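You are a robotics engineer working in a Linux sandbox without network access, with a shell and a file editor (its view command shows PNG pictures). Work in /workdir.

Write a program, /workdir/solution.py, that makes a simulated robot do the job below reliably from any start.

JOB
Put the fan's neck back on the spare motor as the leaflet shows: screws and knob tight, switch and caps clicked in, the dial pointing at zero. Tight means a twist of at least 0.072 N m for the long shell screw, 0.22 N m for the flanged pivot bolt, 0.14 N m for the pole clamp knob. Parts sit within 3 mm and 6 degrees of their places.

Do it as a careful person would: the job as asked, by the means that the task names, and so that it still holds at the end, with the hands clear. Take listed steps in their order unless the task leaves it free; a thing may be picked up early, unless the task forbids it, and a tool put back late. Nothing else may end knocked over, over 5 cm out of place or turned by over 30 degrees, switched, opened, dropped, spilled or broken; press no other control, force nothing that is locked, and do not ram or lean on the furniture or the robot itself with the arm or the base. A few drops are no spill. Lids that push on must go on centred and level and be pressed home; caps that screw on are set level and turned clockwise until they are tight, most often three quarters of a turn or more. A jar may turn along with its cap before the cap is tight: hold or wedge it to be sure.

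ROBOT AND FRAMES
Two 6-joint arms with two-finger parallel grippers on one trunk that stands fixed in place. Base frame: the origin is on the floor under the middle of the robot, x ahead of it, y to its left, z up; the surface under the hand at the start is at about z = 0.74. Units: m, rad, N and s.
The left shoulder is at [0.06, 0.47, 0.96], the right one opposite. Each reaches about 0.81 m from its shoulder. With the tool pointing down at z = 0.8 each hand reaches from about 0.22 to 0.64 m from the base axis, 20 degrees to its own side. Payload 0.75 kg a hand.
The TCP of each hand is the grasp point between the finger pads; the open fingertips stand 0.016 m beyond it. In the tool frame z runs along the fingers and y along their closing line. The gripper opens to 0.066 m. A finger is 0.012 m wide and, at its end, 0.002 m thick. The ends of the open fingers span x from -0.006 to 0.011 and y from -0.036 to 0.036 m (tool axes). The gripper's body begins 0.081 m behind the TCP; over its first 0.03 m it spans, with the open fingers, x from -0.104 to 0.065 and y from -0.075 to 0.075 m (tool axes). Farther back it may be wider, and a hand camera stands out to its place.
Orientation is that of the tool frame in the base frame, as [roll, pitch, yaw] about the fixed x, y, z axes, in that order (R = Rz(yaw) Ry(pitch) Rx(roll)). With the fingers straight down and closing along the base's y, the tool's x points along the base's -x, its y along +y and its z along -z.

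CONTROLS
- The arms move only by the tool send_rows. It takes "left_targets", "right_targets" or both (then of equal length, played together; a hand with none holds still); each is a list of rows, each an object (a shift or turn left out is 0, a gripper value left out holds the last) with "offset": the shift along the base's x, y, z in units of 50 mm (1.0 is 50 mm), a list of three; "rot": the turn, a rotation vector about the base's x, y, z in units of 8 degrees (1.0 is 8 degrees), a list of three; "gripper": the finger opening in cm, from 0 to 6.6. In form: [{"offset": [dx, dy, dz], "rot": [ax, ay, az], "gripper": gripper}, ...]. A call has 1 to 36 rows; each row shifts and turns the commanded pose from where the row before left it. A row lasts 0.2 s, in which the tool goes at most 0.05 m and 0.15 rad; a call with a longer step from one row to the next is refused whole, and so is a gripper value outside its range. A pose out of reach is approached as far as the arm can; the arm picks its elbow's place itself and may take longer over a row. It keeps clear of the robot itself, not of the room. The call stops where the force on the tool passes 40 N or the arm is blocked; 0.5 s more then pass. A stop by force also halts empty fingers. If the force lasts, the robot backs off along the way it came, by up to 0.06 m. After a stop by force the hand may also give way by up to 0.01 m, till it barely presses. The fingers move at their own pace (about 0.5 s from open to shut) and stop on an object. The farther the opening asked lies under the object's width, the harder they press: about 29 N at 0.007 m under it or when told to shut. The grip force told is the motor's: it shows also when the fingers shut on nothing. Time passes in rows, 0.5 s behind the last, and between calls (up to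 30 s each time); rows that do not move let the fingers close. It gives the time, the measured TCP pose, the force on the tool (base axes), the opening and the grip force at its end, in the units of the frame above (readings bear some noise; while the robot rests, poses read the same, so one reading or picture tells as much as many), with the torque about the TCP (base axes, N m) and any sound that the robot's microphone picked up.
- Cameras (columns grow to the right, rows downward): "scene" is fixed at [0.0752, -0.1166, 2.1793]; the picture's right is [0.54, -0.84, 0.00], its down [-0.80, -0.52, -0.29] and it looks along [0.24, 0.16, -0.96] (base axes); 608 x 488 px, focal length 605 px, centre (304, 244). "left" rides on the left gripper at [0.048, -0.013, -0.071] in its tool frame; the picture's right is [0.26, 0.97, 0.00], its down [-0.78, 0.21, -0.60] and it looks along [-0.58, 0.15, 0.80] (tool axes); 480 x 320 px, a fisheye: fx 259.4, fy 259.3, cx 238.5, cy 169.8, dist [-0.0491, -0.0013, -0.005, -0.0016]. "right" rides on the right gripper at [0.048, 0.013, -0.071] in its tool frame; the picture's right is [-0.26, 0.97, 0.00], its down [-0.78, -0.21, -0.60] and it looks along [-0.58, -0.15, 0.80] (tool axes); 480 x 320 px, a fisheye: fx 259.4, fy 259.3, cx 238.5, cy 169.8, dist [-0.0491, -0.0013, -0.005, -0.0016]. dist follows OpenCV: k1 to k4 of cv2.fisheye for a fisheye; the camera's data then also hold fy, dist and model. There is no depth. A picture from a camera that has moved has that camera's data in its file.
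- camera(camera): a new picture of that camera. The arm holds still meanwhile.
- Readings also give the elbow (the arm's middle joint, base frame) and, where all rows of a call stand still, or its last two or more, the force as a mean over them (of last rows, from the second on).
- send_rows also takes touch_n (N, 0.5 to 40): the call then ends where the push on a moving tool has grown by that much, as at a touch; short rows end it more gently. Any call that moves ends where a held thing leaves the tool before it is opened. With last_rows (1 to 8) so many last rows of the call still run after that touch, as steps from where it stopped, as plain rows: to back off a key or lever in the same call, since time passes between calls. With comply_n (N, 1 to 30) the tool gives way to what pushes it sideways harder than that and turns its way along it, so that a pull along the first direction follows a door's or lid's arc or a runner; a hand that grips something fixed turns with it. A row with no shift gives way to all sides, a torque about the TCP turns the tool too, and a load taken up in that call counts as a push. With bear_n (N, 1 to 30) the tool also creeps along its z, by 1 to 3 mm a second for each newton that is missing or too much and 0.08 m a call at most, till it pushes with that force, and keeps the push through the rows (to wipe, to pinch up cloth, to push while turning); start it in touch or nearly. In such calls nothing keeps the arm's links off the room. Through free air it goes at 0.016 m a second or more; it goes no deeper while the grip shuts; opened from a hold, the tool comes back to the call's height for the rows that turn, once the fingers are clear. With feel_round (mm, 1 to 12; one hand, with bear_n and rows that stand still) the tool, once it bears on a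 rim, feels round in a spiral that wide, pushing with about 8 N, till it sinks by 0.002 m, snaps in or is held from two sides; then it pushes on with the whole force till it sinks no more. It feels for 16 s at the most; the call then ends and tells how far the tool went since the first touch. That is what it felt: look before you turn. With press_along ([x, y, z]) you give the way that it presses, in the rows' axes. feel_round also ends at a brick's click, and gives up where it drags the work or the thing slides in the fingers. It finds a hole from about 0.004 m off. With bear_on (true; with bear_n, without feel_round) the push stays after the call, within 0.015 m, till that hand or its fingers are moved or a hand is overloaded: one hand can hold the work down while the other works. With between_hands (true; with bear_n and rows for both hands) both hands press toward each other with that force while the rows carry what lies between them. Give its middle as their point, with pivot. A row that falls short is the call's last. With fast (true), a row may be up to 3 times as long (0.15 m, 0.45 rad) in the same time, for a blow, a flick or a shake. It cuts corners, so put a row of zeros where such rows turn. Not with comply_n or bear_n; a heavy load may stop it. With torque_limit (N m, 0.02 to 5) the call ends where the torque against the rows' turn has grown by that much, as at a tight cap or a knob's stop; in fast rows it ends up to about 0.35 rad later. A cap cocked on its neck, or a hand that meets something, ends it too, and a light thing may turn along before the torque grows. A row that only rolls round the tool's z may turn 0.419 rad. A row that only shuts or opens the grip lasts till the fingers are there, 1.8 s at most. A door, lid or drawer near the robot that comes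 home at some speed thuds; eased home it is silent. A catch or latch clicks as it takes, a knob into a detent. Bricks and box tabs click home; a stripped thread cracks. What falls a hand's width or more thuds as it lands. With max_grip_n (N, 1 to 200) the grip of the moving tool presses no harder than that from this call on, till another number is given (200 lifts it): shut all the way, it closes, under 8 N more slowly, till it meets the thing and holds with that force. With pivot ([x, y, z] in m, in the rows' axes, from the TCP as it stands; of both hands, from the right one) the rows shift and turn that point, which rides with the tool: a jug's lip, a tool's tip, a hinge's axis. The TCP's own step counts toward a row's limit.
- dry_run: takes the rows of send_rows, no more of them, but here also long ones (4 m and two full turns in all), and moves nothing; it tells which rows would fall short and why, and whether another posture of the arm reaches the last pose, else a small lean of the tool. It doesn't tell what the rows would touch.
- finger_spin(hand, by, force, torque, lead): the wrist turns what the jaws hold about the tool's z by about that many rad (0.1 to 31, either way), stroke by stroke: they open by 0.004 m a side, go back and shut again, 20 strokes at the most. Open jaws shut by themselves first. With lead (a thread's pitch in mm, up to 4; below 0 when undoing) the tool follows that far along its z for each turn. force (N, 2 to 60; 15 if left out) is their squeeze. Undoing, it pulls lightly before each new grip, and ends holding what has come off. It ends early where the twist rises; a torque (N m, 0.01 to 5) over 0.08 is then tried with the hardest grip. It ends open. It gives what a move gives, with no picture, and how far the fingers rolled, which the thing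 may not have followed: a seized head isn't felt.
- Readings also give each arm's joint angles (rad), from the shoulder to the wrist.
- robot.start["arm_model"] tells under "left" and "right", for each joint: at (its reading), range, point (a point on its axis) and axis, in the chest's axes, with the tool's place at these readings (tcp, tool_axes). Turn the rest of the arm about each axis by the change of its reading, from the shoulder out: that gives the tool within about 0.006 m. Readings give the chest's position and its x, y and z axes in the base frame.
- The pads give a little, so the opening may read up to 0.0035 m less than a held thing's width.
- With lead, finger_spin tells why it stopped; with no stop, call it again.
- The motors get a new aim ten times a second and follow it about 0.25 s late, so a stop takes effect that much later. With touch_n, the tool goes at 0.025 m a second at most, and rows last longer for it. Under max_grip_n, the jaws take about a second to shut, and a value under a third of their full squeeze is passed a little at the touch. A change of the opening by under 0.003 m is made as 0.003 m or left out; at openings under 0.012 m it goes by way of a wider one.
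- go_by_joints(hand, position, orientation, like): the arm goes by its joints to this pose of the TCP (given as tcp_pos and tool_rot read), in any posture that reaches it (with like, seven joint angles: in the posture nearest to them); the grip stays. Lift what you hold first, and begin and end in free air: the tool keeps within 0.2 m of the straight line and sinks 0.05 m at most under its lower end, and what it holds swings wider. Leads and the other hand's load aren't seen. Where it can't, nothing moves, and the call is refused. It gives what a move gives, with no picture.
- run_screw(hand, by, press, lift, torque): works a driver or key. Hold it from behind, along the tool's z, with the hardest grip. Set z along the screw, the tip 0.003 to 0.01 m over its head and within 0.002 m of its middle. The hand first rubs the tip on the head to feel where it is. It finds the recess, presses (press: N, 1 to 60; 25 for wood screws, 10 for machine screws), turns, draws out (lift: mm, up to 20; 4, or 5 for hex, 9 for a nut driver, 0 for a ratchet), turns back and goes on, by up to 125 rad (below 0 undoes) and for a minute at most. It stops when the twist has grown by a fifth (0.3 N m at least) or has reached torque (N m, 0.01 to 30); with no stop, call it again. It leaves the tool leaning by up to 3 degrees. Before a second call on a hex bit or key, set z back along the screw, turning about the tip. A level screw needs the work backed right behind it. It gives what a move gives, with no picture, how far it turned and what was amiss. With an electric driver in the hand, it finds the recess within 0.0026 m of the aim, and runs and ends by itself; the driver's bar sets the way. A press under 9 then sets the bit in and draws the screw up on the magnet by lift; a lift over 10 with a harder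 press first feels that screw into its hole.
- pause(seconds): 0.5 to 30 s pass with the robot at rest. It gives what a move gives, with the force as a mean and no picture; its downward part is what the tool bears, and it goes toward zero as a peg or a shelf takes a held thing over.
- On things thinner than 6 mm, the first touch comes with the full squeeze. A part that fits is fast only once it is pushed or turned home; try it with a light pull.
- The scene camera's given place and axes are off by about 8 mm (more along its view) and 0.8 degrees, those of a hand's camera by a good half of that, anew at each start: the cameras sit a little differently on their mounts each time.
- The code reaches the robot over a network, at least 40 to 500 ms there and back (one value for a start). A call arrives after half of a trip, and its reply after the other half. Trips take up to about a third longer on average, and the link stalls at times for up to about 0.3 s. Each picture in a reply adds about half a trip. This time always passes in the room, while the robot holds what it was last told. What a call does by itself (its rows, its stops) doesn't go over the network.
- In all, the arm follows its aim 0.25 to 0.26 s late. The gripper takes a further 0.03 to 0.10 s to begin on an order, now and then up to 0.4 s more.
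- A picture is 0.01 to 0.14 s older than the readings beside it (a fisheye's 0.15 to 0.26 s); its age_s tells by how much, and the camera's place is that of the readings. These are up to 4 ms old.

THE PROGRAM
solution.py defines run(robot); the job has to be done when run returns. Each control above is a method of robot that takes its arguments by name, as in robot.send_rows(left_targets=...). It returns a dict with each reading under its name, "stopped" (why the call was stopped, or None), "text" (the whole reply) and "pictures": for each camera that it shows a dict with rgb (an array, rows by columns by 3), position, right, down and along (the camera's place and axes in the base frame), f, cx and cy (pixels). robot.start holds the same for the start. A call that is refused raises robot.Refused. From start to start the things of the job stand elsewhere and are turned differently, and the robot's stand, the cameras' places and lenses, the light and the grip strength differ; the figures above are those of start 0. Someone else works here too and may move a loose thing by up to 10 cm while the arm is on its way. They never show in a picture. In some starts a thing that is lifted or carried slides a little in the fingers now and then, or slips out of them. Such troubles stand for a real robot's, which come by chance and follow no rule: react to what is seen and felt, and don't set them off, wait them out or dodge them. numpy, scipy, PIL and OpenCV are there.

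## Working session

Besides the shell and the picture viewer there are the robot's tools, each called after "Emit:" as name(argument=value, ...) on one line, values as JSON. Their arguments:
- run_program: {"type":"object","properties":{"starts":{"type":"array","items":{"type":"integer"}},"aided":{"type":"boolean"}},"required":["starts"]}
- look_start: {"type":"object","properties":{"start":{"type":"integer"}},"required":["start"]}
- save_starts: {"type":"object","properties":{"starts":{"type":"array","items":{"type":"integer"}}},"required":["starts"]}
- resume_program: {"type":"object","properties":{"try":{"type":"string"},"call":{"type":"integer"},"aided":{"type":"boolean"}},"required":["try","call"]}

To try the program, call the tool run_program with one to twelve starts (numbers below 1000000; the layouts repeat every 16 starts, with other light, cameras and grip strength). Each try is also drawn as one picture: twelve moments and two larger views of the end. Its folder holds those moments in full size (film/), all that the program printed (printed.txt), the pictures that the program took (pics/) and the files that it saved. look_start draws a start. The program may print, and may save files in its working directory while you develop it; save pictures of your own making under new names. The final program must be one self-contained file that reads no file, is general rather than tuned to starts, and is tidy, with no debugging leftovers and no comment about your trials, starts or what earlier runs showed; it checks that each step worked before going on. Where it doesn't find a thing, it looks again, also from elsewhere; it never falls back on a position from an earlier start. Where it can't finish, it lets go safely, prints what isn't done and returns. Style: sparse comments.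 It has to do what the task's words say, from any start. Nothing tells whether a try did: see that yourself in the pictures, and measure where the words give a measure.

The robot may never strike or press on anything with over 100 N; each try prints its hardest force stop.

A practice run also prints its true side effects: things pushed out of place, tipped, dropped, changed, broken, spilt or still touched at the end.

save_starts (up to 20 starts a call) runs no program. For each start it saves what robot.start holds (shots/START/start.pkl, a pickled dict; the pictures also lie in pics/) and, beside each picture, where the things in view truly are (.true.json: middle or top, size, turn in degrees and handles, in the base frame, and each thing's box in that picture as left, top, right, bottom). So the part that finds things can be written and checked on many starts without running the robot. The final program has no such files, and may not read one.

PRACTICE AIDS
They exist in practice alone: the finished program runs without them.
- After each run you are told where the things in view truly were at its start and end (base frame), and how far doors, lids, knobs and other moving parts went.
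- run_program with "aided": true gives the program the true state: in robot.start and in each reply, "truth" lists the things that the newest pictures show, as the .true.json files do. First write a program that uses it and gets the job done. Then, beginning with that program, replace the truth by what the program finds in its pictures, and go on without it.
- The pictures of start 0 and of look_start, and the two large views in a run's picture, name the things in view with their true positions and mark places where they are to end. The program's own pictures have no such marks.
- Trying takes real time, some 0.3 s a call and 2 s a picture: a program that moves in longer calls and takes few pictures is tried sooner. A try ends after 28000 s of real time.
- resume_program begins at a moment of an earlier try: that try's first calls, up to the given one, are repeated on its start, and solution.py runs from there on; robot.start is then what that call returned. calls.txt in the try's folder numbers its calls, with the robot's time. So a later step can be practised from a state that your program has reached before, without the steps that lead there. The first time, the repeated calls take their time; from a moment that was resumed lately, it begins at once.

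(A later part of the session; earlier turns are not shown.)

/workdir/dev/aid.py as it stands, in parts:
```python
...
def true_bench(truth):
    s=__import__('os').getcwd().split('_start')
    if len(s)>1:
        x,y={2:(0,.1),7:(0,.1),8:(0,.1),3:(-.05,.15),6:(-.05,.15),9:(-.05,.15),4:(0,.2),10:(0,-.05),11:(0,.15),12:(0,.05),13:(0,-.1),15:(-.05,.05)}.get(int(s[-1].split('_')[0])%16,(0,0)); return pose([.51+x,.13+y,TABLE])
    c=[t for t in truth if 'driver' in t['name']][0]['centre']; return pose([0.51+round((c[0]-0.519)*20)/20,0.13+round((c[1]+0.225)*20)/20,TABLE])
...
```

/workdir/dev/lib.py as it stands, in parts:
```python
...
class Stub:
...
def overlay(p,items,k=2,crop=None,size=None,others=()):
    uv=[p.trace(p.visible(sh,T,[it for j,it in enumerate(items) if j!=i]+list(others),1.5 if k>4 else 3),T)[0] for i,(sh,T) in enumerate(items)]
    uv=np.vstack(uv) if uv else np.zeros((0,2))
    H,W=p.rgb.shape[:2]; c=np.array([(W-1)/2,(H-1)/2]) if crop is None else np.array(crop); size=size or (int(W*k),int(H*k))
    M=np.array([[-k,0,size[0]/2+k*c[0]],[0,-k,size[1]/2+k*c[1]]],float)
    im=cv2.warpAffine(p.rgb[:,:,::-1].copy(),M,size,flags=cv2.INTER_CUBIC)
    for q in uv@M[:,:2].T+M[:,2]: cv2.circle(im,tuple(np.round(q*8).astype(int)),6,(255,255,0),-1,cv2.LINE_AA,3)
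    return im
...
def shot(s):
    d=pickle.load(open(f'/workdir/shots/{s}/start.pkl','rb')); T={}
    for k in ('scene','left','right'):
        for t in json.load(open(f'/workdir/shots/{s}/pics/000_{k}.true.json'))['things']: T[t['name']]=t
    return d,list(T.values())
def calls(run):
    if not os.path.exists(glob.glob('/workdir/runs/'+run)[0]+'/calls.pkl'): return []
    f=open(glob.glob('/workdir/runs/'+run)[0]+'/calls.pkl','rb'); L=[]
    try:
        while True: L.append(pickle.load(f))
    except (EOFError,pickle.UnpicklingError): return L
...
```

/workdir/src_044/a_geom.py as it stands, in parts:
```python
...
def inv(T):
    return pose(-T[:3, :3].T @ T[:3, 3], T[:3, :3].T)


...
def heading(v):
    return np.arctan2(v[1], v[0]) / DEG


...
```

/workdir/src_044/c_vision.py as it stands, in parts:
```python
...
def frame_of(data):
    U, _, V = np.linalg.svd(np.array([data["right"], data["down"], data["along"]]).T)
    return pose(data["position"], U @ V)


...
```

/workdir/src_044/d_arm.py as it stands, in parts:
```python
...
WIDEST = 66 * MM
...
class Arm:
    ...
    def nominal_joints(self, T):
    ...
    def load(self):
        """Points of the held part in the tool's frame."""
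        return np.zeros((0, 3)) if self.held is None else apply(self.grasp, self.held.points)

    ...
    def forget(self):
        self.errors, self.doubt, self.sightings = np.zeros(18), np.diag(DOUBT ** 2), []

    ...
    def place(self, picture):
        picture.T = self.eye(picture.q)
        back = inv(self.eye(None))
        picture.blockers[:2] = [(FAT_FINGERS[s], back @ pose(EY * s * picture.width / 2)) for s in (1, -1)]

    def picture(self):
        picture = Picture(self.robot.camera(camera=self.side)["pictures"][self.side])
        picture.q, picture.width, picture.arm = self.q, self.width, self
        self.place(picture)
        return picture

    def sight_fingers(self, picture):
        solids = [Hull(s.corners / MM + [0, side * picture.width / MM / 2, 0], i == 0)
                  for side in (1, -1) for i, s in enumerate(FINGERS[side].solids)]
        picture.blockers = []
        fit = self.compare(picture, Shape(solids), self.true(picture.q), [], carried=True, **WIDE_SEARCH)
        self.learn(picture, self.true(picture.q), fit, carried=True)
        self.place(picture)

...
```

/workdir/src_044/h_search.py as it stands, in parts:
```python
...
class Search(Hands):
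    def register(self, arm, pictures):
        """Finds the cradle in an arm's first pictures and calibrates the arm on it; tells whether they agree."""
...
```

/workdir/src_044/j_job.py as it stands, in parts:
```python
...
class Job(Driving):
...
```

```bash
cd /workdir/runs/044_start306; ls . pics | head -60; cut -c1-260 calls.txt | head -50; cat pics/*001*json | head -50
```

```text
.:
calls.txt
film
film.png
pics
printed.txt
solution.py

pics:
000_left.json
000_left.png
000_right.json
000_right.png
000_scene.json
000_scene.png
006_left.json
006_left.png
009_left.json
009_left.png
013_left.json
013_left.png
017_left.json
017_left.png
021_left.json
021_left.png
024_left.json
024_left.png
028_left.json
028_left.png
032_left.json
032_left.png
036_left.json
036_left.png
039_left.json
039_left.png
043_left.json
043_left.png
047_left.json
047_left.png
1 2.3 s go_by_joints
2 4.4 s go_by_joints
3 6.8 s send_rows
4 7.5 s go_by_joints
5 7.6 s camera
6 10.9 s send_rows
7 11.7 s go_by_joints
8 11.8 s camera
9 15.1 s send_rows
10 15.9 s go_by_joints
11 15.9 s camera
12 23.4 s send_rows
13 24.2 s go_by_joints
14 24.3 s camera
15 32.7 s send_rows
16 33.5 s go_by_joints
17 33.5 s camera
18 36.8 s send_rows
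19 37.6 s go_by_joints
20 37.7 s camera
21 41.0 s send_rows
22 41.7 s go_by_joints
23 41.8 s camera
24 49.3 s send_rows
25 50.1 s go_by_joints
26 50.1 s camera
27 74.6 s send_rows
28 75.4 s go_by_joints
29 75.5 s camera
30 78.8 s send_rows
31 79.5 s go_by_joints
32 79.6 s camera
33 82.9 s send_rows
34 83.7 s go_by_joints
35 83.7 s camera
36 91.2 s send_rows
37 92.0 s go_by_joints
38 92.1 s camera
39 99.6 s send_rows
40 100.4 s go_by_jointscat: 'pics/*001*json': No such file or directory
```

View /workdir/runs/044_start306/film.png

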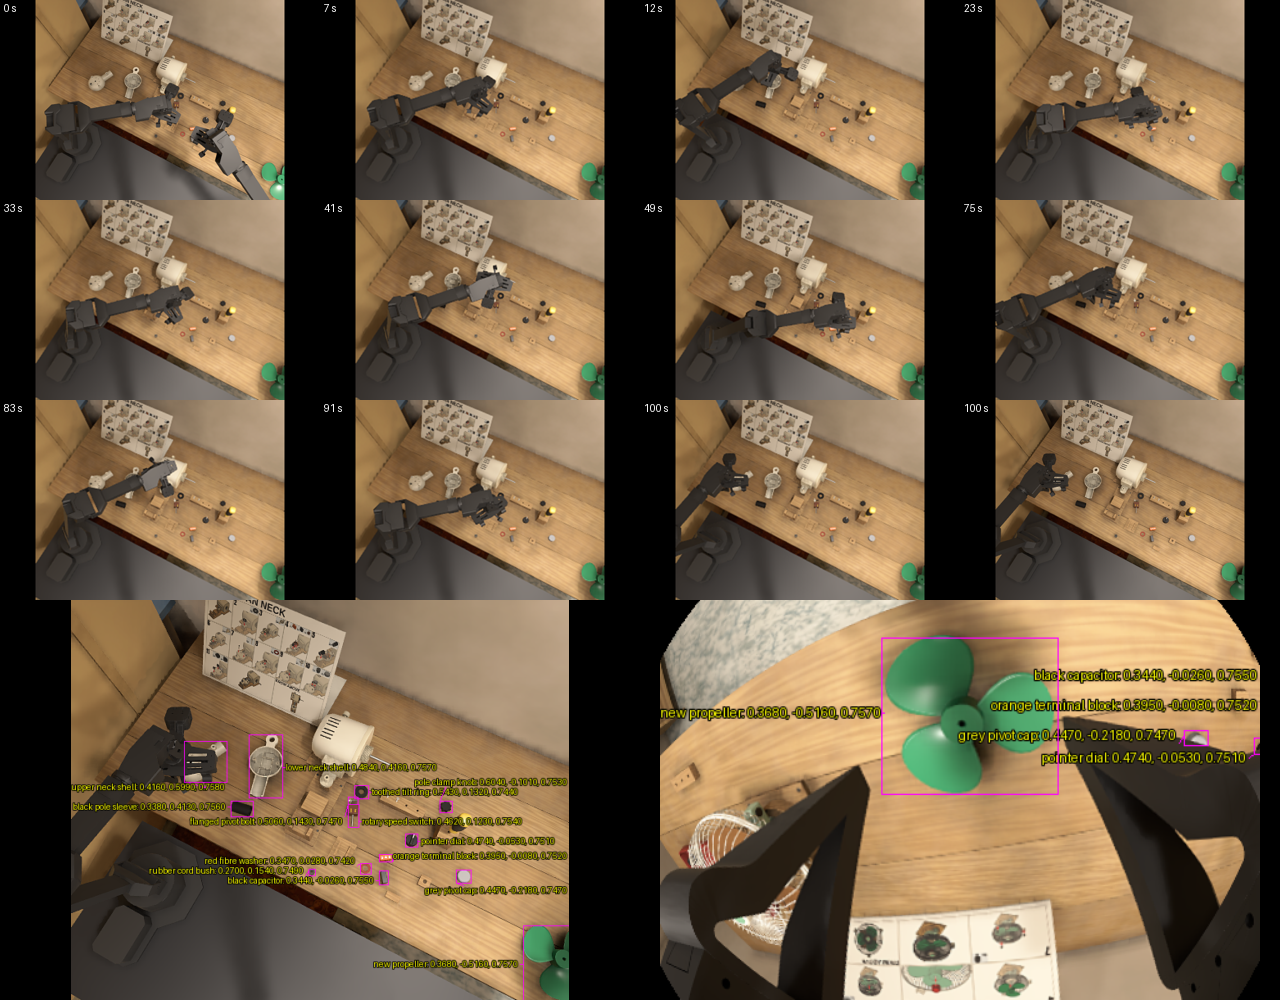

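```bash
cd /workdir; cat runs/044_start306/pics/006_left.json | tr -d ' \n'; echo; sed -n 1,175p src/d_arm.py
```

```text
{"position":[0.2986,0.1919,1.1016],"right":[-0.0759,0.9952,0.0628],"down":[0.9252,0.0468,0.3764],"along":[0.3716,0.0867,-0.9243],"f":259.4,"cx":238.5,"cy":169.8,"fy":259.3,"dist":[-0.0491,-0.0013,-0.005,-0.0016],"model":"fisheye","age_s":0.237}


# ---------------------------------------------------------------- an arm

DOWN = turn(EY, 180)
PAD = np.array([3.0, 0, 13.0]) * MM
TIP = np.array([0, 0, 15.4]) * MM
WIDEST = 66 * MM
REACH = 0.6
# A joint hangs by SAG, trails its aim by PLAY in the way it last moved, and gives by 1 / STIFFNESS under a torque.
SAG = np.array([0, 20.0, 8.0, 0, 1.0, 0]) * 1e-3
PLAY = np.array([2.5, 15.0, 6.0, 3.0, 3.5, 3.0]) * 1e-3
LEEWAY = np.array([0.05, 0.003, 0.05, 0.05, 0.05, 0.05])
TICK = 1.6e-3
STIFFNESS = np.array([200.0, 430, 430, 100, 100, 50])
ROLL_STIFFNESS = 9.3
# Doubt about the arm's base, its joints' zeros and the camera's mount.
DOUBT = np.r_[np.array([20, 20, 7]) * MM, np.array([0.4, 0.4, 2, 0.6, 0.6, 0.6, 2.5, 2.5, 2.5]) * DEG, [3.5 * MM] * 3, [0.45 * DEG] * 3]
FINGERS = {side: finger_shape(side) for side in (1, -1)}
FAT_FINGERS = {side: finger_shape(side, 0.9) for side in (1, -1)}


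class Trouble(Exception):
    """A step went otherwise than planned."""


def spun(axis, angles):
    """Rotations about one coordinate axis, as a stack of poses."""
    i, j = (axis + 1) % 3, (axis + 2) % 3
    T = np.zeros(np.shape(angles) + (4, 4)) + np.eye(4)
    T[..., i, i] = T[..., j, j] = np.cos(angles)
    T[..., j, i] = np.sin(angles)
    T[..., i, j] = -T[..., j, i]
    return T


def small_log(T):
    w = [T[..., 2, 1] - T[..., 1, 2], T[..., 0, 2] - T[..., 2, 0], T[..., 1, 0] - T[..., 0, 1]]
    return np.concatenate([T[..., :3, 3], np.stack(w, -1) / 2], -1)


def lifted(T, height):
    return pose(EZ * height) @ T


def between(A, B, share):
    return pose(A[:3, 3] + share * (B[:3, 3] - A[:3, 3]), rot(share * rotvec(B[:3, :3] @ A[:3, :3].T)) @ A[:3, :3])


class Arm:
    """Kinematics, calibration and motion. Poses are true ones; joint values are as the motors read them."""

    def __init__(self, robot, side):
        self.robot, self.side = robot, side
        model, chest = robot.start["arm_model"][side], np.array(robot.start["chest position"])
        self.shoulder, elbow, wrist = np.array(model["point"])[[1, 3, 5]] + chest
        tool = pose(model["tcp"] + chest, np.array(model["tool_axes"]).T)
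        self.links = norm(elbow - self.shoulder), norm(wrist - elbow), norm(tool[:3, 3] - wrist)
        self.forget()
        real = [0, 1, 3, 4, 5, 6]
        q = self.nominal_joints(tool)
        self.signs = np.sign((self.jacobian(q)[3:].T * np.array(model["axis"])[real]).sum(1))
        self.zeros = q - self.signs * np.array(model["at"])[real]
        self.limits = np.sort(self.zeros + self.signs * np.array(model["range"])[real].T, 0) + [[1], [-1]] * LEEWAY
        self.read(robot.start)
        self.lens = Picture(robot.start["pictures"][side])
        self.mount = inv(self.nominal(self.q)) @ self.lens.T
        self.aim, self.way, self.lag = self.q, np.zeros(6), -SAG
        self.held, self.grasp, self.span, self.clicked = None, None, 0.0, False

    # kinematics

    def chain(self, q):
        """Frames at the elbow, the wrist and the tool."""
        upper, fore, hand = (pose(EX * length) for length in self.links)
        elbow = pose(self.shoulder) @ spun(2, q[..., 0]) @ spun(1, q[..., 1]) @ upper
        wrist = elbow @ spun(1, q[..., 2]) @ fore
        return elbow, wrist, wrist @ spun(0, q[..., 3]) @ spun(1, q[..., 4]) @ spun(0, q[..., 5]) @ (hand @ spun(1, np.pi / 2))

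    def nominal(self, q):
        return self.chain(q)[2]

    def nominal_joints(self, T):
        upper, fore, hand = self.links
        v = T[..., :3, 3] - hand * T[..., :3, 2] - self.shoulder
        waist = np.arctan2(v[..., 1], v[..., 0])
        elbow = np.arccos(np.clip(((v * v).sum(-1) - upper ** 2 - fore ** 2) / (2 * upper * fore), -1, 1))
        shoulder = -np.arctan2(v[..., 2], np.hypot(v[..., 0], v[..., 1])) - np.arctan2(fore * np.sin(elbow), upper + fore * np.cos(elbow))
        M = spun(1, -shoulder - elbow) @ spun(2, -waist) @ T @ spun(1, -np.pi / 2)
        wrist = np.arctan2(M[..., 1, 0], -M[..., 2, 0]), np.arccos(np.clip(M[..., 0, 0], -1, 1)), np.arctan2(M[..., 0, 1], M[..., 0, 2])
        return np.stack([waist, shoulder, elbow, *wrist], -1)

    def base(self, errors):
        return pose(self.shoulder) @ exp(errors[:6]) @ pose(-self.shoulder)

    def true(self, q, errors=None):
        errors = self.errors if errors is None else errors
        return self.base(errors) @ self.nominal(q + errors[6:12])

    def joints(self, T):
        return self.nominal_joints(inv(self.base(self.errors)) @ T) - self.errors[6:12]

    def stretch(self, q):
        upper, fore, _ = self.links
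        return np.sqrt(upper ** 2 + fore ** 2 + 2 * upper * fore * np.cos(q[..., 2]))

    def unsteadiness(self, q):
        """The nearer the arm is to being straight, the more its elbow jitters."""
        return 8 * np.exp((self.stretch(q) - REACH) / (30 * MM))

    def allows(self, q):
        within = ((q > self.limits[0]) & (q < self.limits[1])).all(-1)
        return within & (self.stretch(q) < REACH) & (self.stretch(q) > 0.17) & (q[..., 4] > 0.2) & (np.abs(q[..., [0, 3]]) < 1.9).all(-1)

    def jacobian(self, q, point=(0, 0, 0)):
        """How a point of the tool moves and turns with each joint, in the room's axes."""
        T = self.true(q + np.vstack([np.zeros(6), np.eye(6) * 1e-6])) @ pose(point)
        return adjoint(pose(R=T[0, :3, :3])) @ small_log(inv(T[0]) @ T[1:]).T / 1e-6

    @property
    def tool(self):
        return self.true(self.q)

    @property
    def load(self):
        """Points of the held part in the tool's frame."""
        return np.zeros((0, 3)) if self.held is None else apply(self.grasp, self.held.points)

    # calibration

    def forget(self):
        self.errors, self.doubt, self.sightings = np.zeros(18), np.diag(DOUBT ** 2), []

    def eye(self, q, errors=None):
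        """The camera's pose in the room, or without joint values in the tool's frame."""
        errors = self.errors if errors is None else errors
        mount = self.mount @ exp(errors[12:])
        return mount if q is None else self.true(q, errors) @ mount

    def eye_jacobian(self, q):
        back = np.linalg.inv(self.eye(q))
        return np.stack([small_log(back @ self.eye(q, self.errors + e)) for e in np.eye(18) * 1e-6], -1) / 1e-6

    def compare(self, picture, shape, T, others, carried=False, **search):
        """Fits a shape whose pose T is known, in the room or on the tool, within the doubt about the camera."""
        A, J = adjoint(inv(T) @ picture.T), self.eye_jacobian(None if carried else picture.q)
        return Fit(shape, T, A @ (2 * J @ self.doubt @ J.T + spread(0.4, 0.12)) @ A.T, [picture], others, **search)

    def learn(self, picture, T, fit, carried=False):
        """Takes a good fit as a measurement of where the camera truly is."""
        if fit.count < 60 or fit.score < 0.27:
            return False
        q, A = None if carried else picture.q, adjoint(inv(fit.T) @ picture.T)
        information = 0.3 * A.T @ fit.information @ A
        information = np.linalg.solve(np.eye(6) + information @ spread(0.15, 0.05), information)
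        self.sightings.append((q, self.eye(q) @ inv(picture.T) @ T @ inv(fit.T) @ picture.T, information))
        self.calibrate()
        self.place(picture)
        return True

    def recentre(self):
        """Shifts and turns all sightings so that the arm's base stands at its own place; returns that change."""
        change = inv(self.base(self.errors * np.isin(range(18), (0, 1, 5))))
        self.sightings = [(q, T if q is None else change @ T, information) for q, T, information in self.sightings]
        self.calibrate()
        return change

    def calibrate(self):
        groups = [[s for s in self.sightings if (s[0] is None) == carried] for carried in (False, True)]
        for _ in range(3):
            H, b = np.diag(DOUBT ** -2), -self.errors / DOUBT ** 2
            for group in filter(None, groups):
                q, seen, information = zip(*group)
                q = None if q[0] is None else np.array(q)
                miss = small_log(np.linalg.inv(self.eye(q)) @ np.array(seen))
```

Emit:
save_starts(starts=[306,302])

```text
shots/306: start.pkl, pics/000_scene.true.json, pics/000_right.true.json, pics/000_left.true.json
shots/302: start.pkl, pics/000_scene.true.json, pics/000_right.true.json, pics/000_left.true.json
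```

```bash
cd /workdir; sed -n 175,370p src/d_arm.py
```

```text
                miss = small_log(np.linalg.inv(self.eye(q)) @ np.array(seen))
                J = np.broadcast_to(self.eye_jacobian(q), (len(miss), 6, 18))
                chi = np.einsum("ni,nij,nj->n", miss, information, miss)
                weighted = J.transpose(0, 2, 1) @ (np.array(information) / np.sqrt(1 + chi / 8)[:, None, None])
                H, b = H + (weighted @ J).sum(0), b + (weighted @ miss[..., None]).sum(0)[:, 0]
            self.doubt = np.linalg.inv(H)
            self.errors = self.errors + self.doubt @ b

    def place(self, picture):
        picture.T = self.eye(picture.q)
        back = inv(self.eye(None))
        picture.blockers[:2] = [(FAT_FINGERS[s], back @ pose(EY * s * picture.width / 2)) for s in (1, -1)]

    def picture(self):
        picture = Picture(self.robot.camera(camera=self.side)["pictures"][self.side])
        picture.q, picture.width, picture.arm = self.q, self.width, self
        self.place(picture)
        return picture

    def sight_fingers(self, picture):
        solids = [Hull(s.corners / MM + [0, side * picture.width / MM / 2, 0], i == 0)
                  for side in (1, -1) for i, s in enumerate(FINGERS[side].solids)]
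        picture.blockers = []
        fit = self.compare(picture, Shape(solids), self.true(picture.q), [], carried=True, **WIDE_SEARCH)
        self.learn(picture, self.true(picture.q), fit, carried=True)
        self.place(picture)

    # motion

    def read(self, reply):
        self.q = self.zeros + self.signs * np.delete(reply[self.side + "_joint angles"], 2)
        self.width = reply[self.side + "_width"]
        self.force, self.torque = np.array(reply[self.side + "_contact_force"]), np.array(reply[self.side + "_ft_torque"])

    def aim_for(self, q, way=0):
        """The aim under which the joints come to rest at q, having moved a given way; the shoulder's load grows with reach."""
        load = np.ones(6)
        load[1] = (self.links[0] * np.cos(q[1]) + self.links[1] * np.cos(q[1] + q[2])) / 0.48
        return q + (self.lag + PLAY * way) * load

    def jump(self, q, mend=True):
        """Goes by the joints, after which the aim is known exactly, whereas rows let it drift."""
        T = self.nominal(q)
        angles = np.arctan2(T[2, 1], T[2, 2]), -np.arcsin(T[2, 0]), np.arctan2(T[1, 0], T[0, 0])
        like = np.insert((q - self.zeros) * self.signs, 2, 0)
        self.moved(q, self.robot.go_by_joints(hand=self.side, position=T[:3, 3].tolist(), orientation=np.array(angles).tolist(),
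                                              like=like.tolist()), mend)

    def moved(self, aim, reply, mend=True):
        self.read(reply)
        self.aim = aim
        self.clicked |= any(line.startswith("heard") and ("snap" in line or "click" in line) for line in reply["text"].splitlines())
        if reply["stopped"]:
            self.aim, self.way = self.q, np.zeros(6)
            if mend:
                with contextlib.suppress(self.robot.Refused):
                    self.jump(self.aim_for(self.q), mend=False)
            raise Trouble(f"the {self.side} arm was stopped")

    def play(self, aims, opening=None, fast=False):
        """Sends joint aims as rows."""
        steps = []
        for a, b in zip([self.aim, *aims], aims):
            way = log(inv(self.nominal(a)) @ self.nominal(b))
            steps += list(np.linspace(a, b, 2 + int(max(norm(way[:3]) / 0.048, norm(way[3:]) / (0.42 if fast else 0.145))))[1:])
        for first in range(0, len(steps), 36):
            part = np.array(steps[first:first + 36])
            T = self.nominal(np.vstack([self.aim, part]))
            rows = [{"offset": ((B[:3, 3] - A[:3, 3]) / 0.05).round(9).tolist(),
                     "rot": (rotvec(B[:3, :3] @ A[:3, :3].T) / (8 * DEG)).round(9).tolist()} for A, B in zip(T, T[1:])]
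            if opening is not None:
                rows[0]["gripper"] = float(np.clip(opening * 100, 0, 6.6))
            self.moved(part[-1], self.robot.send_rows(**{self.side + "_targets": rows}, fast=fast))

    def follow(self, path, opening=None, rest=0, free=True):
        """Moves the joints along a path. In free air, what they fall short by is made up for in later moves."""
        aims, start = [], self.q
        for before, q in zip([start, *path], path):
            self.way = np.clip(self.way + (q - before) / 0.0005, -1, 1)
            aims.append(self.aim_for(q, self.way))
        self.play(aims + aims[-1:] * rest, opening)
        if free:
            short = (path[-1] - self.q) * (np.abs(self.q - start) > 0.006)
            self.lag = np.clip(self.lag + 0.2 * short, -SAG - PLAY, -SAG + PLAY)

    def nudge(self, step, relax=False, ticks=1):
        """A small step of some joints; one that sticks gets a further tick each time. Relaxed, the others don't creep."""
        way = np.sign(step)
        change = way * np.maximum(way * (self.aim_for(self.q + step, 0.85 * way) - self.aim), ticks * TICK)
        if relax:
            change = np.where(way, change, self.aim_for(self.q) - self.aim)
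        self.way = np.where(way, way, self.way * (not relax))
        try:
            self.jump(self.aim + change)
        except self.robot.Refused:
            note("refused")
            self.play([self.aim + change])

    def grip(self, opening):
        self.play([self.aim], opening)

    def roll(self, by, point=TIP):
        """Rolls the hand clockwise about the line from the wrist through a point of the tool."""
        axis = unit(point + EZ * self.links[2])
        q = self.joints(self.tool @ np.array([about(point, axis * a) for a in np.linspace(0, by, 2 + int(abs(by) / 0.34))]))
        self.play(list(self.aim + np.unwrap(q, axis=0)[1:] - q[0]), fast=True)

    def twist(self):
        """The torque with which the hand rolls clockwise, from how far it trails its aim."""
        return (self.aim[5] - self.q[5]) * ROLL_STIFFNESS

    def paced(self, a, b):
        """A straight way in joint space, cut into rows."""
        shares = np.linspace(0, 1, 41)
        T = self.nominal(a + shares[:, None] * (b - a))
        steps = small_log(np.linalg.inv(T[:-1]) @ T[1:])
        time = np.r_[0, np.cumsum(np.maximum(np.linalg.norm(steps[:, :3], axis=1) / 0.032, np.linalg.norm(steps[:, 3:], axis=1) / 0.1))]
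        return list(a + np.interp(np.linspace(0, time[-1], int(time[-1]) + 2)[1:], time, shares)[:, None] * (b - a))

    def glide(self, T, pace=6 * MM, **how):
        """Moves the tool in a straight line."""
        start = self.tool
        way = log(inv(start) @ T)
        n = 1 + int(max(norm(way[:3]) / pace, norm(way[3:]) / 0.08))
        path = self.joints(np.array([between(start, T, (i + 1) / n) for i in range(n)]))
        if (self.stretch(path) > REACH + 4 * MM).any() or np.abs(np.diff([self.q, *path], axis=0)).max() > 1:
            raise Trouble("that lies out of reach")
        self.follow(list(path), **how)

    def settle(self, T, point=PAD, within=0.45 * MM, height=None, tries=9):
        """Sets the wrist so that the shoulder alone, in going down, takes a point of the tool to its place in T.

        With a tolerance for the height, the elbow takes it there instead, which it does in finer steps.
        """
        joints = [1 if height is None else 2, 3, 4, 5]
        for left in range(tries, -1, -1):
            miss = apply(T, point) - apply(self.tool, point)
            twist = rotvec(T[:3, :3] @ self.tool[:3, :3].T)[2]
            J = self.jacobian(self.q, point)[[0, 1, 2, 5]]
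            if height is not None and (abs(miss[2]) < height or left < tries / 2):
                miss[2] = 0
            step, A = np.zeros(6), J[:, joints]
            step[joints] = np.linalg.solve(A.T @ A + 0.01 ** 2 * np.eye(4), A.T @ np.r_[miss, twist])
            off = np.abs(step) * np.r_[0, 0, 0, np.linalg.norm(J[:2, 3:5], axis=0), 0.045] / within
            off[2] = 0 if height is None else abs(miss[2]) / height
            if off.max() < 1 or not left:
                return
            if left < tries - 1 and angle(self.tool[:3, 2], T[:3, 2]) > 5:
                raise Trouble("something is in the hand's way")
            step *= off >= 1
            if 0 < abs(step[3]) < 0.005:
                step[0], step[3] = step[3] * (J[:2, 3] @ J[:2, 0]) / (J[:2, 0] @ J[:2, 0]), 0
            self.nudge(step, relax=True)

    def trim(self, T, point=PAD, within=1 * MM):
        """Brings all joints to their values for T, till a point of the tool is in its place."""
        for _ in range(6):
            step = self.joints(T) - self.q
            if norm(apply(T, point) - apply(self.tool, point)) < within or np.abs(step).max() < 1.5 * TICK:
                return
            self.nudge(step * (np.abs(step) > 1.5 * TICK), relax=True)

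    def draw_out(self, height, step):
        """Lifts a thing out of a narrow hole, each joint aiming only a little ahead, so that it doesn't wedge."""
        T = self.tool
        for _ in range(40):
            risen = max(self.height(T), 0)
            if risen > height:
                return
            way = self.joints(lifted(T, 1.2 * risen + step)) - self.q
            self.nudge(way * (np.abs(way) > TICK), relax=True)
            note("sink", self, T, PAD)
        raise Trouble("it sticks in its hole")

    def rise(self, height, point=PAD):
        """Lifts the tool by the shoulder alone."""
        T = lifted(self.tool, height)
        for _ in range(6):
            if self.height(T, point) < -0.25 * height:
                self.nudge(np.eye(6)[1] * self.height(T, point) / -self.jacobian(self.q, point)[2, 1], ticks=2)

    def height(self, T, point=PAD):
        return (apply(self.tool, point) - apply(T, point))[2]

    def bears(self):
        return self.force[2] > 8

    def dip(self, T, point=PAD, ticks=1):
        """Lowers the tool by the shoulder till it bears or is down at T; tells how far above T it is then."""
        for _ in range(14):
            left = self.height(T, point)
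            if left < 0.6 * MM or self.bears():
                break
            self.nudge(np.eye(6)[1] * min(left, 3 * MM) / -self.jacobian(self.q, point)[2, 1], ticks=ticks)
            note("sink", self, T, point)
        return self.height(T, point)
```

```bash
cd /workdir/dev; export OMP_NUM_THREADS=1 OPENBLAS_NUM_THREADS=1; cat >> lib.py <<'E'
def bare(run):
    """Job and a picture loader for a run of the final build (needs save_starts of that start)."""
    d=glob.glob('/workdir/runs/'+run)[0]; S,truth=shot(int(d.split('start')[-1])); job=Job(Stub(S)); job.truth=truth
    files=[f for f in sorted(glob.glob(d+'/pics/*_[lr]*.json'),key=lambda f:int(os.path.basename(f).split('_')[0])) if '/000_' not in f]
    def pic(f,width=WIDEST):
        D=json.load(open(f)); D['rgb']=cv2.imread(f[:-4]+'png')[:,:,::-1]; a=job.arms['right' in os.path.basename(f)]
        a.q=a.nominal_joints(frame_of(D)@inv(a.mount)); a.width=width; a.robot.next=D; return a.picture()
    return job,files,pic
E
cat > z11.py <<'E'
import lib
from lib import *
job,F,pic=bare(sys.argv[1]); arm=job.arms[0]
lib.note=lambda *a:print(*a)
ims=[]
for k in range(0,len(F[:12]),4):
    P=[]
    for f in F[k:k+4]:
        P.append(pic(f)); n=len(arm.sightings); arm.sight_fingers(P[-1]); print('fingers',len(arm.sightings)-n,arm.errors[12:]*1e3)
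    for p in P: arm.place(p)
    ok=job.register(arm,P); print(ok,None if job.bench.T is None else (job.bench.T[:3,3],heading(job.bench.T[:3,0])),len(arm.sightings),arm.errors*1e3)
    T=job.bench.T if job.bench.T is not None else true_bench(job.truth)
    for p in P: arm.place(p)
    ims.append(np.hstack([overlay(p,[(job.bench.shape,T)],1) for p in P]))
    arm.forget(); job.bench.T=None
cv2.imwrite('/workdir/v/z11.png',np.vstack(ims)); print(true_bench(job.truth)[:3,3])
E
python z11.py 044_start306 2>&1 | cut -c1-220
```

```text
fingers 1 [-0.33  2.52 -8.63 -4.11 -3.02 -1.05]
fingers 1 [-0.18  2.67 -9.15 -4.32 -5.54 -2.27]
fingers 1 [-0.34  2.66 -9.1  -4.06 -4.24 -3.88]
fingers 1 [-0.21  2.7  -9.06 -3.35 -5.1  -3.44]
register 0.33265849977623724 1104 [33.27 32.45 32.37 32.16 32.07 32.01 31.81 31.57 30.56 28.19 28.04 27.48 27.2  27.02 27.01 27.   26.81 26.81 26.65 26.65 26.64 25.74 25.58 25.55 25.26 25.25 25.02 24.98 24.76 24.73 24.49
 23.14 22.46 21.75 20.47 20.32 20.12 15.65 15.57 15.35 14.4  13.33 12.5  12.34 11.56 10.71 10.7  10.5  10.44 10.4  10.13 10.13 10.    9.93  9.81  9.74  9.5   9.36  9.34  9.1   9.05  9.05  8.82  8.77  8.68  8.66  8.53
  8.51  8.48  8.45  8.41  8.19  8.06  8.02  7.99  7.86  7.69  7.65  7.53  7.34  7.14  7.12  6.9   6.7   6.46  6.28  6.24  6.23  6.08  4.35  4.26]
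False (array([0.51, 0.24, 0.74]), np.float64(0.6345845195962954)) 6 [ 0.    0.   -0.11  2.24 -4.83 -0.   -0.   -4.44  4.77 31.01  5.71 -7.39 -0.4   2.56 -8.96 -4.93 -3.38 -3.4 ]
fingers 1 [-0.37  2.44 -8.53 -3.72 -2.4  -1.26]
fingers 1 [-0.66  2.54 -8.77 -3.06 -0.41 -2.94]
fingers 1 [-0.72  2.58 -8.86 -3.37 -0.37 -3.94]
fingers 1 [-0.51  2.62 -8.93 -3.33 -2.06 -3.74]
register 0.29365110832369073 1353 [29.52 29.37 29.37 29.34 29.15 29.15 29.01 28.99 28.95 28.91 28.84 28.82 28.78 28.61 28.45 28.35 28.33 28.32 28.24 28.23 28.13 28.05 27.91 27.81 27.71 27.59 27.35 26.69 23.07 22.67 22.15
 18.66 17.99 17.99 17.76 17.02 16.68 12.89 12.82 12.8  11.44 10.66 10.51 10.43 10.38 10.33 10.13 10.02 10.01  9.98  9.95  9.94  9.87  9.84  9.71  9.62  9.61  9.57  9.53  9.36  9.35  9.29  9.16  9.1   9.07  9.04  9.02
  9.    8.95  8.93  8.92  8.89  8.43  8.41  8.39  7.88  7.88  7.82  7.51  7.39  7.23  6.98  6.74  6.41  6.33  6.18  6.14  5.98  5.87  5.47  5.24]
register 0.29985893700311533 1314 [29.99 29.22 29.21 29.18 29.12 29.1  28.83 28.71 28.66 28.61 28.56 28.54 28.53 28.5  28.44 28.34 28.33 28.26 28.21 28.08 28.02 27.48 23.41 20.23 19.45 19.28 18.95 18.92 18.67 18.49 17.37
 14.81 14.74 13.41 12.16 11.75 11.43 11.27 11.12 11.05 10.42 10.25 10.09 10.07  9.99  9.84  9.78  9.76  9.67  9.48  9.47  9.47  9.39  9.31  9.29  9.18  9.17  9.15  9.07  9.06  9.05  8.89  8.89  8.87  8.85  8.83  8.83
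  8.82  8.8   8.74  8.52  8.51  8.32  8.13  7.73  7.56  7.45  6.99  6.97  6.89  6.66  6.63  6.62  6.58  6.54  6.52  4.23  4.11  3.98  3.54  3.12]
register 0.2969123029815697 1339 [29.69 29.02 28.92 28.82 28.78 28.56 28.46 28.28 28.12 28.09 27.89 27.8  27.7  27.52 27.41 27.2  27.07 21.9  20.59 20.43 20.22 19.73 18.37 17.8  17.65 17.55 17.46 16.46 16.42 16.38 16.   
 12.32 11.78 11.61 11.56 11.45 11.34 11.21 10.79 10.65  9.95  9.92  9.78  9.68  9.65  9.61  9.49  9.44  9.26  9.02  8.82  8.41  8.35  8.31  8.3   8.25  8.24  8.17  8.15  8.08  8.    7.99  7.98  7.96  7.88  7.8   7.78
  7.74  7.64  7.46  7.4   7.26  7.26  7.13  7.1   7.08  7.05  6.88  6.73  6.57  6.55  6.23  6.23  6.17  6.03  5.94  5.9   5.88  5.79  5.77  5.  ]
register 0.10338335952093435 172 [10.34 10.1   9.61  9.14  8.92  8.91  8.66  8.53  8.48  8.29  8.11  8.02  7.88  7.84  7.81  7.71  7.7   7.64  7.64  7.62  7.58  7.48  7.47  7.43  7.32  7.3   7.27  7.21  7.14  7.12  7.12 
  6.86  6.82  6.71  6.65  6.65  6.65  6.61  6.56  6.49  6.49  6.48  6.47  6.46  6.42  6.38  6.37  6.28  6.24  6.14  6.12  6.09  6.09  6.09  6.06  6.04  6.01  5.95  5.93  5.9   5.72  5.68  5.65  5.62  5.6   5.59  5.58
  5.45  5.4   5.39  5.34  5.3   5.28  5.26  5.23  5.18  5.17  5.13  5.13  5.12  5.06  5.05  4.82  4.73  4.64  4.58  4.37  3.99  3.85  3.09  3.03]
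register 0.10296832311153412 125 [13.57 12.19 10.3  10.07 10.07  9.65  9.44  9.31  9.27  9.06  9.05  8.93  8.83  8.73  8.56  8.34  8.2   8.11  7.98  7.95  7.92  7.92  7.89  7.86  7.8   7.8   7.75  7.75  7.7   7.67  7.67 
  7.37  7.35  7.3   7.2   7.19  7.16  7.1   7.06  6.98  6.82  6.81  6.77  6.76  6.71  6.57  6.53  6.51  6.49  6.43  6.4   6.36  6.29  6.28  6.24  6.17  6.17  6.14  6.14  6.14  6.14  6.05  5.95  5.94  5.92  5.89  5.89
  5.89  5.87  5.83  5.82  5.82  5.78  5.74  5.68  5.66  5.66  5.62  5.47  5.46  5.33  5.18  5.12  5.01  4.95  4.94  4.89  4.77  4.51  4.5   4.38]
False None 4 [ 0.    0.    0.    0.    0.    0.    0.    0.    0.    0.    0.    0.   -0.51  2.62 -8.93 -3.33 -2.06 -3.74]
fingers 1 [-0.23  2.35 -8.26 -4.35 -3.31 -0.41]
fingers 1 [-0.38  2.32 -8.53 -4.98 -3.54 -2.85]
fingers 1 [-0.53  2.23 -8.47 -5.83 -2.7  -4.11]
fingers 1 [-0.35  2.29 -8.56 -6.01 -4.34 -3.71]
register 0.30576059801958094 1005 [31.64 31.5  31.44 31.41 31.39 31.28 31.22 30.58 30.52 30.43 29.98 29.91 29.48 29.44 29.33 28.92 28.39 27.96 27.87 27.65 27.6  27.24 26.97 26.05 25.52 25.37 25.03 23.95 23.35 23.32 23.23
 21.96 21.94 21.9  21.09 20.81 20.66 20.03 19.98 19.96 19.32 19.29 18.64 16.89 16.65 16.63 16.06 15.94 13.44 12.32 12.26 11.68 11.12 10.76 10.65 10.65 10.5  10.34 10.27 10.2  10.1   9.84  9.75  9.74  9.68  9.43  9.32
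  9.12  8.87  8.84  8.82  8.65  8.55  8.44  8.36  8.33  8.33  8.09  8.08  7.67  7.63  7.62  7.61  7.33  6.74  5.91  5.86]
False (array([0.51, 0.23, 0.74]), np.float64(0.2899519660143113)) 6 [ 0.    0.    5.19  2.51  2.16 -0.   -0.    1.9  -1.63 29.22 -0.39 -1.5  -0.61  2.28 -8.5  -5.72 -1.62 -3.3 ]
[0.51 0.23 0.74]
```

View /workdir/v/z11.png

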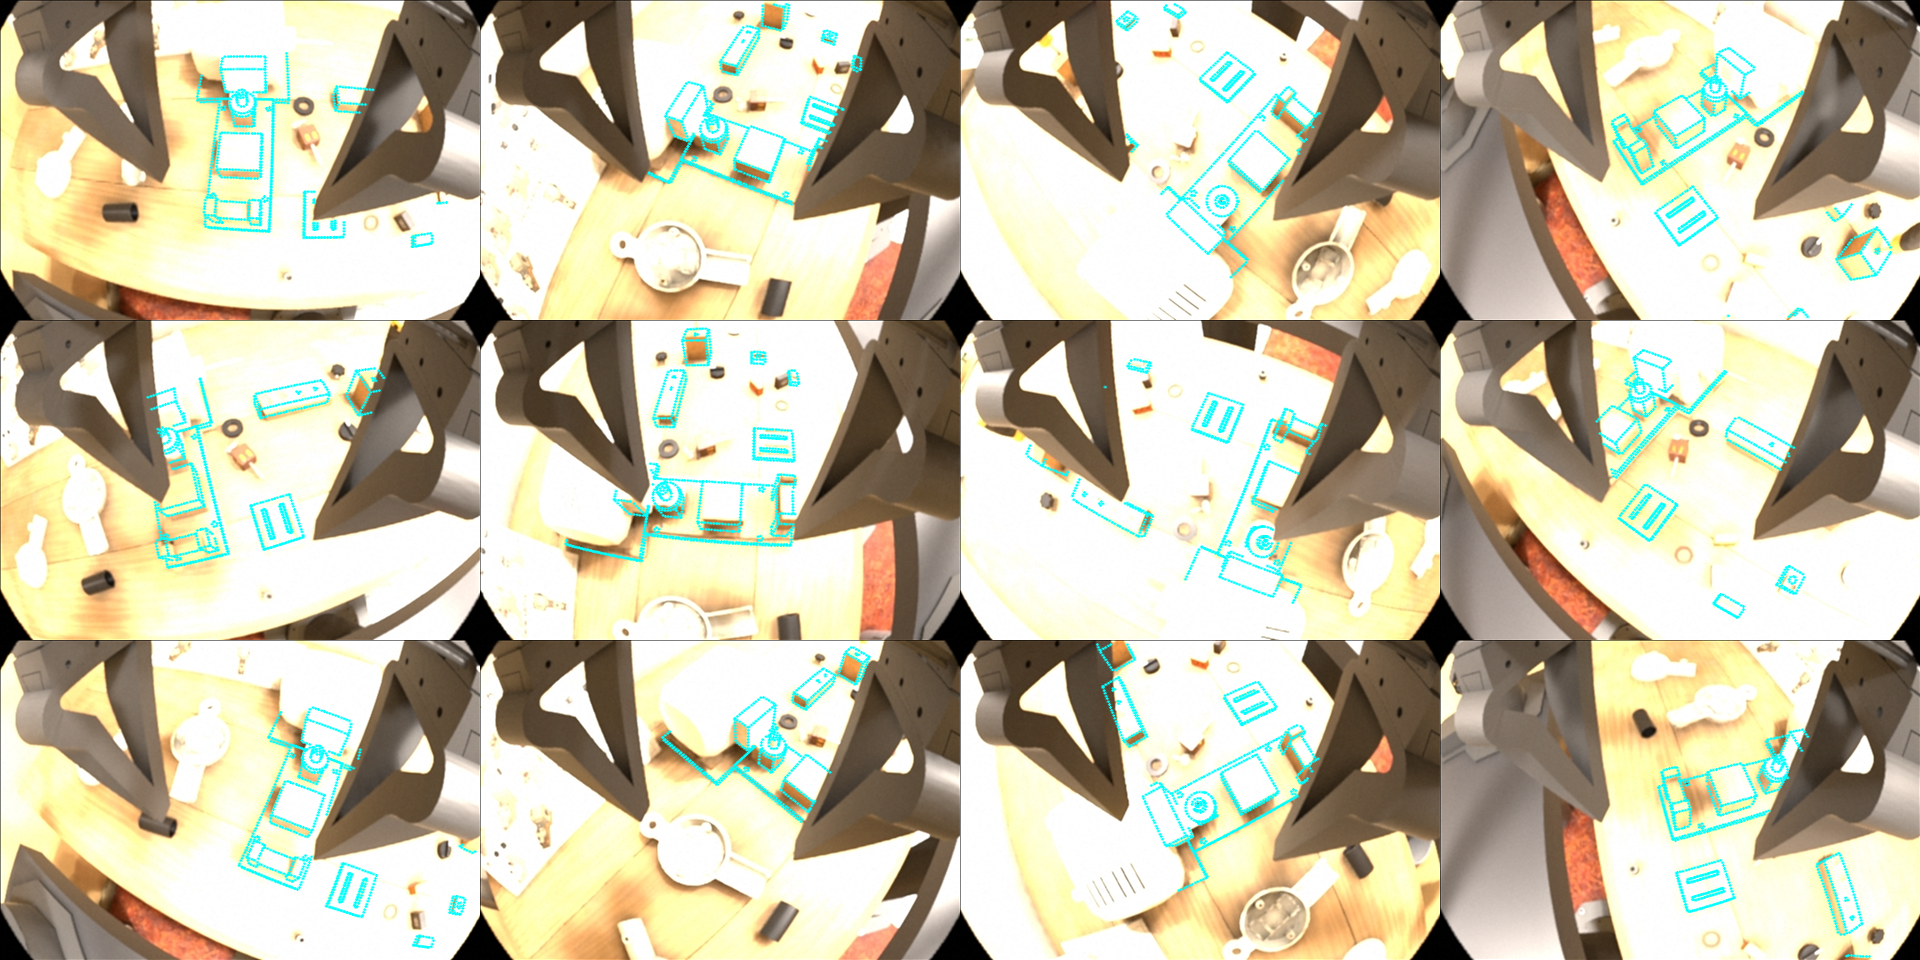

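```bash
cd /workdir; for r in runs/04[0-3]_start*; do echo -n "$(basename $r): "; grep " register " $r/log.txt | cut -d' ' -f4,5 | tr '\n' '|'; grep " refine .*" $r/log.txt | awk '{for(i=1;i<=NF;i++) if($i=="score") {s+=$(i+1); n++}} END {printf " refine mean %.2f\n", s/n}'; done
```

```text
040_start160: 0.49 1349|0.54 1195| refine mean 0.51
040_start161: 0.52 1348|0.59 1198| refine mean 0.58
040_start162: 0.53 1051|0.57 475| refine mean 0.52
040_start163: 0.47 1369|0.53 500| refine mean 0.53
040_start164: 0.53 1384|0.63 265| refine mean 0.53
040_start166: 0.50 1348|0.60 500| refine mean 0.52
040_start167: 0.52 1302|0.53 935| refine mean 0.52
040_start168: 0.51 1223|0.54 737| refine mean 0.52
040_start169: 0.48 1220|0.52 442| refine mean 0.51
040_start172: 0.55 1094|0.43 997| refine mean 0.27
040_start173: 0.54 787|0.53 1240| refine mean 0.54
040_start213: 0.56 1019|0.55 1222| refine mean 0.44
041_start170: 0.55 1170|0.51 1297| refine mean 0.53
041_start171: 0.46 1234|0.55 394| refine mean 0.48
041_start174: 0.55 1074|0.47 1230| refine mean 0.56
041_start175: 0.46 1149|0.56 997| refine mean 0.43
041_start176: 0.52 1338|0.43 1216| refine mean 0.53
041_start177: 0.51 1329|0.51 1182| refine mean 0.59
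041_start178: 0.52 1230|0.59 479| refine mean 0.62
041_start179: 0.51 1384|0.53 461| refine mean 0.45
041_start180: 0.46 1323|0.59 286| refine mean 0.41
041_start188: 0.46 1124|0.46 992| refine mean 0.35
041_start189: 0.59 780|0.55 1319| refine mean 0.54
041_start229: 0.51 1003|0.52 1260| refine mean 0.53
042_start183: 0.47 1259|0.60 978| refine mean 0.50
042_start184: 0.56 1228|0.58 773| refine mean 0.57
042_start185: 0.51 1364|0.56 434| refine mean 0.54
042_start186: 0.57 1142|0.53 1269| refine mean 0.55
042_start187: 0.49 1296|0.62 362| refine mean 0.51
042_start190: 0.48 906|0.42 1212| refine mean 0.49
042_start191: 0.50 1112|0.52 1038| refine mean 0.50
042_start192: 0.46 1368|0.55 1194| refine mean 0.55
042_start194: 0.50 1103|0.48 511| refine mean 0.47
042_start195: 0.55 1381|0.56 427| refine mean 0.46
042_start204: 0.52 1079|0.45 1010| refine mean 0.54
042_start220: 0.58 1026|0.41 1059| refine mean 0.62
043_start193: 0.44 1343|0.58 1208| refine mean 0.54
043_start198: 0.48 1399|0.52 481| refine mean 0.50
043_start199: 0.54 1050|0.55 983| refine mean 0.55
043_start202: 0.55 1166|0.52 1396| refine mean 0.57
043_start205: 0.61 711|0.55 1118| refine mean 0.53
043_start206: 0.58 1064|0.45 1204| refine mean 0.55
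043_start211: 0.54 1348|0.62 437| refine mean 0.54
043_start222: 0.52 1061|0.60 1226| refine mean 0.53
043_start227: 0.53 1387|0.51 447| refine mean 0.51
043_start236: 0.47 1077|0.48 1052| refine mean 0.50
043_start245: 0.50 1085|0.53 1230| refine mean 0.54
043_start252: 0.58 1128|0.55 1063| refine mean 0.58
```

```bash
cd /workdir/dev; export OMP_NUM_THREADS=1 OPENBLAS_NUM_THREADS=1; cat > z12.py <<'E'
# saturation per run and camera
import glob,pickle,numpy as np,cv2,os
rows=[]
def sat(rgb):
    c=rgb[30:290,130:350].astype(int); lit=c.max(2)>110
    return (c[...,1][lit]>=250).mean(),(c.min(2)[lit]>=250).mean(),np.median(c[...,1][lit])
for d in sorted(glob.glob('/workdir/runs/0[2-4]*_start*')):
    P={'left':[],'right':[]}
    if os.path.exists(d+'/calls.pkl'):
        f=open(d+'/calls.pkl','rb')
        try:
            if pickle.load(f)[0]!=0: continue
            for _ in range(40):
                n,name,k,r=pickle.load(f)
                if name=='camera' and k['camera'] in P: P[k['camera']].append(r['pictures'][k['camera']]['rgb'])
        except Exception: pass
    else:
        for s in P: P[s]=[cv2.imread(f)[:,:,::-1] for f in sorted(glob.glob(d+'/pics/0[0-5]?_%s.png'%s))[1:5]]
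    for s in P:
        if len(P[s])>=3: rows.append((*np.mean([sat(p) for p in P[s][:4]],0),os.path.basename(d),s))
rows.sort(reverse=True); print(len(rows))
for r in rows[:14]+rows[len(rows)//2:len(rows)//2+1]+sorted(rows,key=lambda r:r[2])[:4]: print('%.2f %.2f %.0f %s %s'%r)
E
python z12.py; python - <<'E'
import cv2,numpy as np
cv2.imwrite('/workdir/v/a.png',np.hstack([cv2.imread('/workdir/shots/306/pics/000_left.png'),cv2.imread('/workdir/shots/306/pics/000_right.png'),cv2.imread('/workdir/runs/044_start306/pics/013_left.png')]))
E
```

```text
182
0.78 0.39 254 044_start306 left
0.09 0.05 188 022_start46 left
0.09 0.02 174 044_start300 left
0.08 0.04 178 039_start197 left
0.08 0.02 156 022_start47 left
0.07 0.03 189 034_start72 left
0.06 0.04 169 042_start194 left
0.06 0.03 170 039_start156 left
0.06 0.02 171 040_start213 left
0.05 0.01 154 021_start37 left
0.05 0.00 162 021_start35 left
0.04 0.00 153 044_start303 left
0.04 0.00 195 039_start197 right
0.04 0.01 155 021_start32 left
0.00 0.00 149 041_start180 right
0.00 0.00 107 030_start52 left
0.00 0.00 112 042_start190 left
0.00 0.00 114 036_start103 left
0.00 0.00 114 021_start42 left
```

View /workdir/v/a.png

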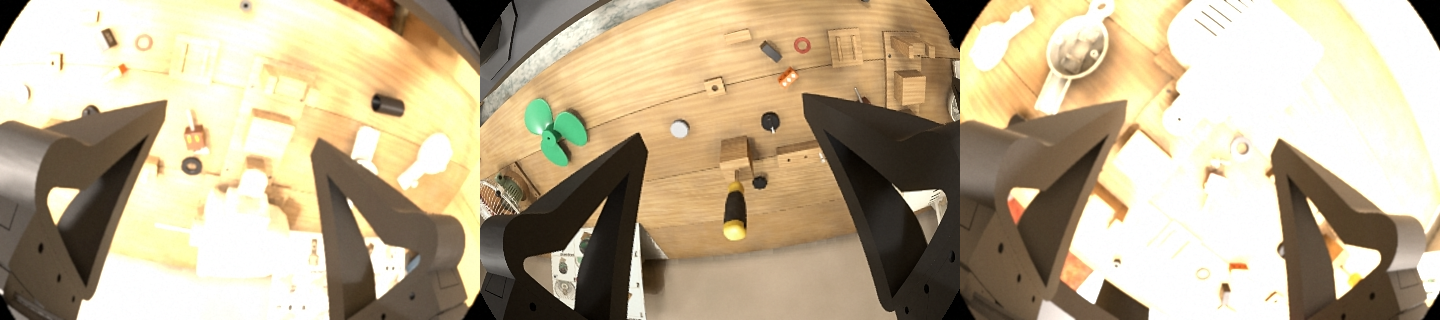

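Emit:
save_starts(starts=[1000,1001,1002,1003,1004,1005,1006,1007,1008,1009,1010,1011,1012,1013,1014,1015,1016,1017,1018,1019])

```text
shots/1000: start.pkl, pics/000_scene.true.json, pics/000_right.true.json, pics/000_left.true.json
shots/1001: start.pkl, pics/000_scene.true.json, pics/000_right.true.json, pics/000_left.true.json
shots/1002: start.pkl, pics/000_scene.true.json, pics/000_right.true.json, pics/000_left.true.json
shots/1003: start.pkl, pics/000_scene.true.json, pics/000_right.true.json, pics/000_left.true.json
shots/1004: start.pkl, pics/000_scene.true.json, pics/000_right.true.json, pics/000_left.true.json
shots/1005: start.pkl, pics/000_scene.true.json, pics/000_right.true.json, pics/000_left.true.json
shots/1006: start.pkl, pics/000_scene.true.json, pics/000_right.true.json, pics/000_left.true.json
shots/1007: start.pkl, pics/000_scene.true.json, pics/000_right.true.json, pics/000_left.true.json
shots/1008: start.pkl, pics/000_scene.true.json, pics/000_right.true.json, pics/000_left.true.json
shots/1009: start.pkl, pics/000_scene.true.json, pics/000_right.true.json, pics/000_left.true.json
shots/1010: start.pkl, pics/000_scene.true.json, pics/000_right.true.json, pics/000_left.true.json
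shots/1011: start.pkl, pics/000_scene.true.json, pics/000_right.true.json, pics/000_left.true.json
shots/1012: start.pkl, pics/000_scene.true.json, pics/000_right.true.json, pics/000_left.true.json
shots/1013: start.pkl, pics/000_scene.true.json, pics/000_right.true.json, pics/000_left.true.json
shots/1014: start.pkl, pics/000_scene.true.json, pics/000_right.true.json, pics/000_left.true.json
shots/1015: start.pkl, pics/000_scene.true.json, pics/000_right.true.json, pics/000_left.true.json
shots/1016: start.pkl, pics/000_scene.true.json, pics/000_right.true.json, pics/000_left.true.json
shots/1017: start.pkl, pics/000_scene.true.json, pics/000_right.true.json, pics/000_left.true.json
shots/1018: start.pkl, pics/000_scene.true.json, pics/000_right.true.json, pics/000_left.true.json
shots/1019: start.pkl, pics/000_scene.true.json, pics/000_right.true.json, pics/000_left.true.json
```

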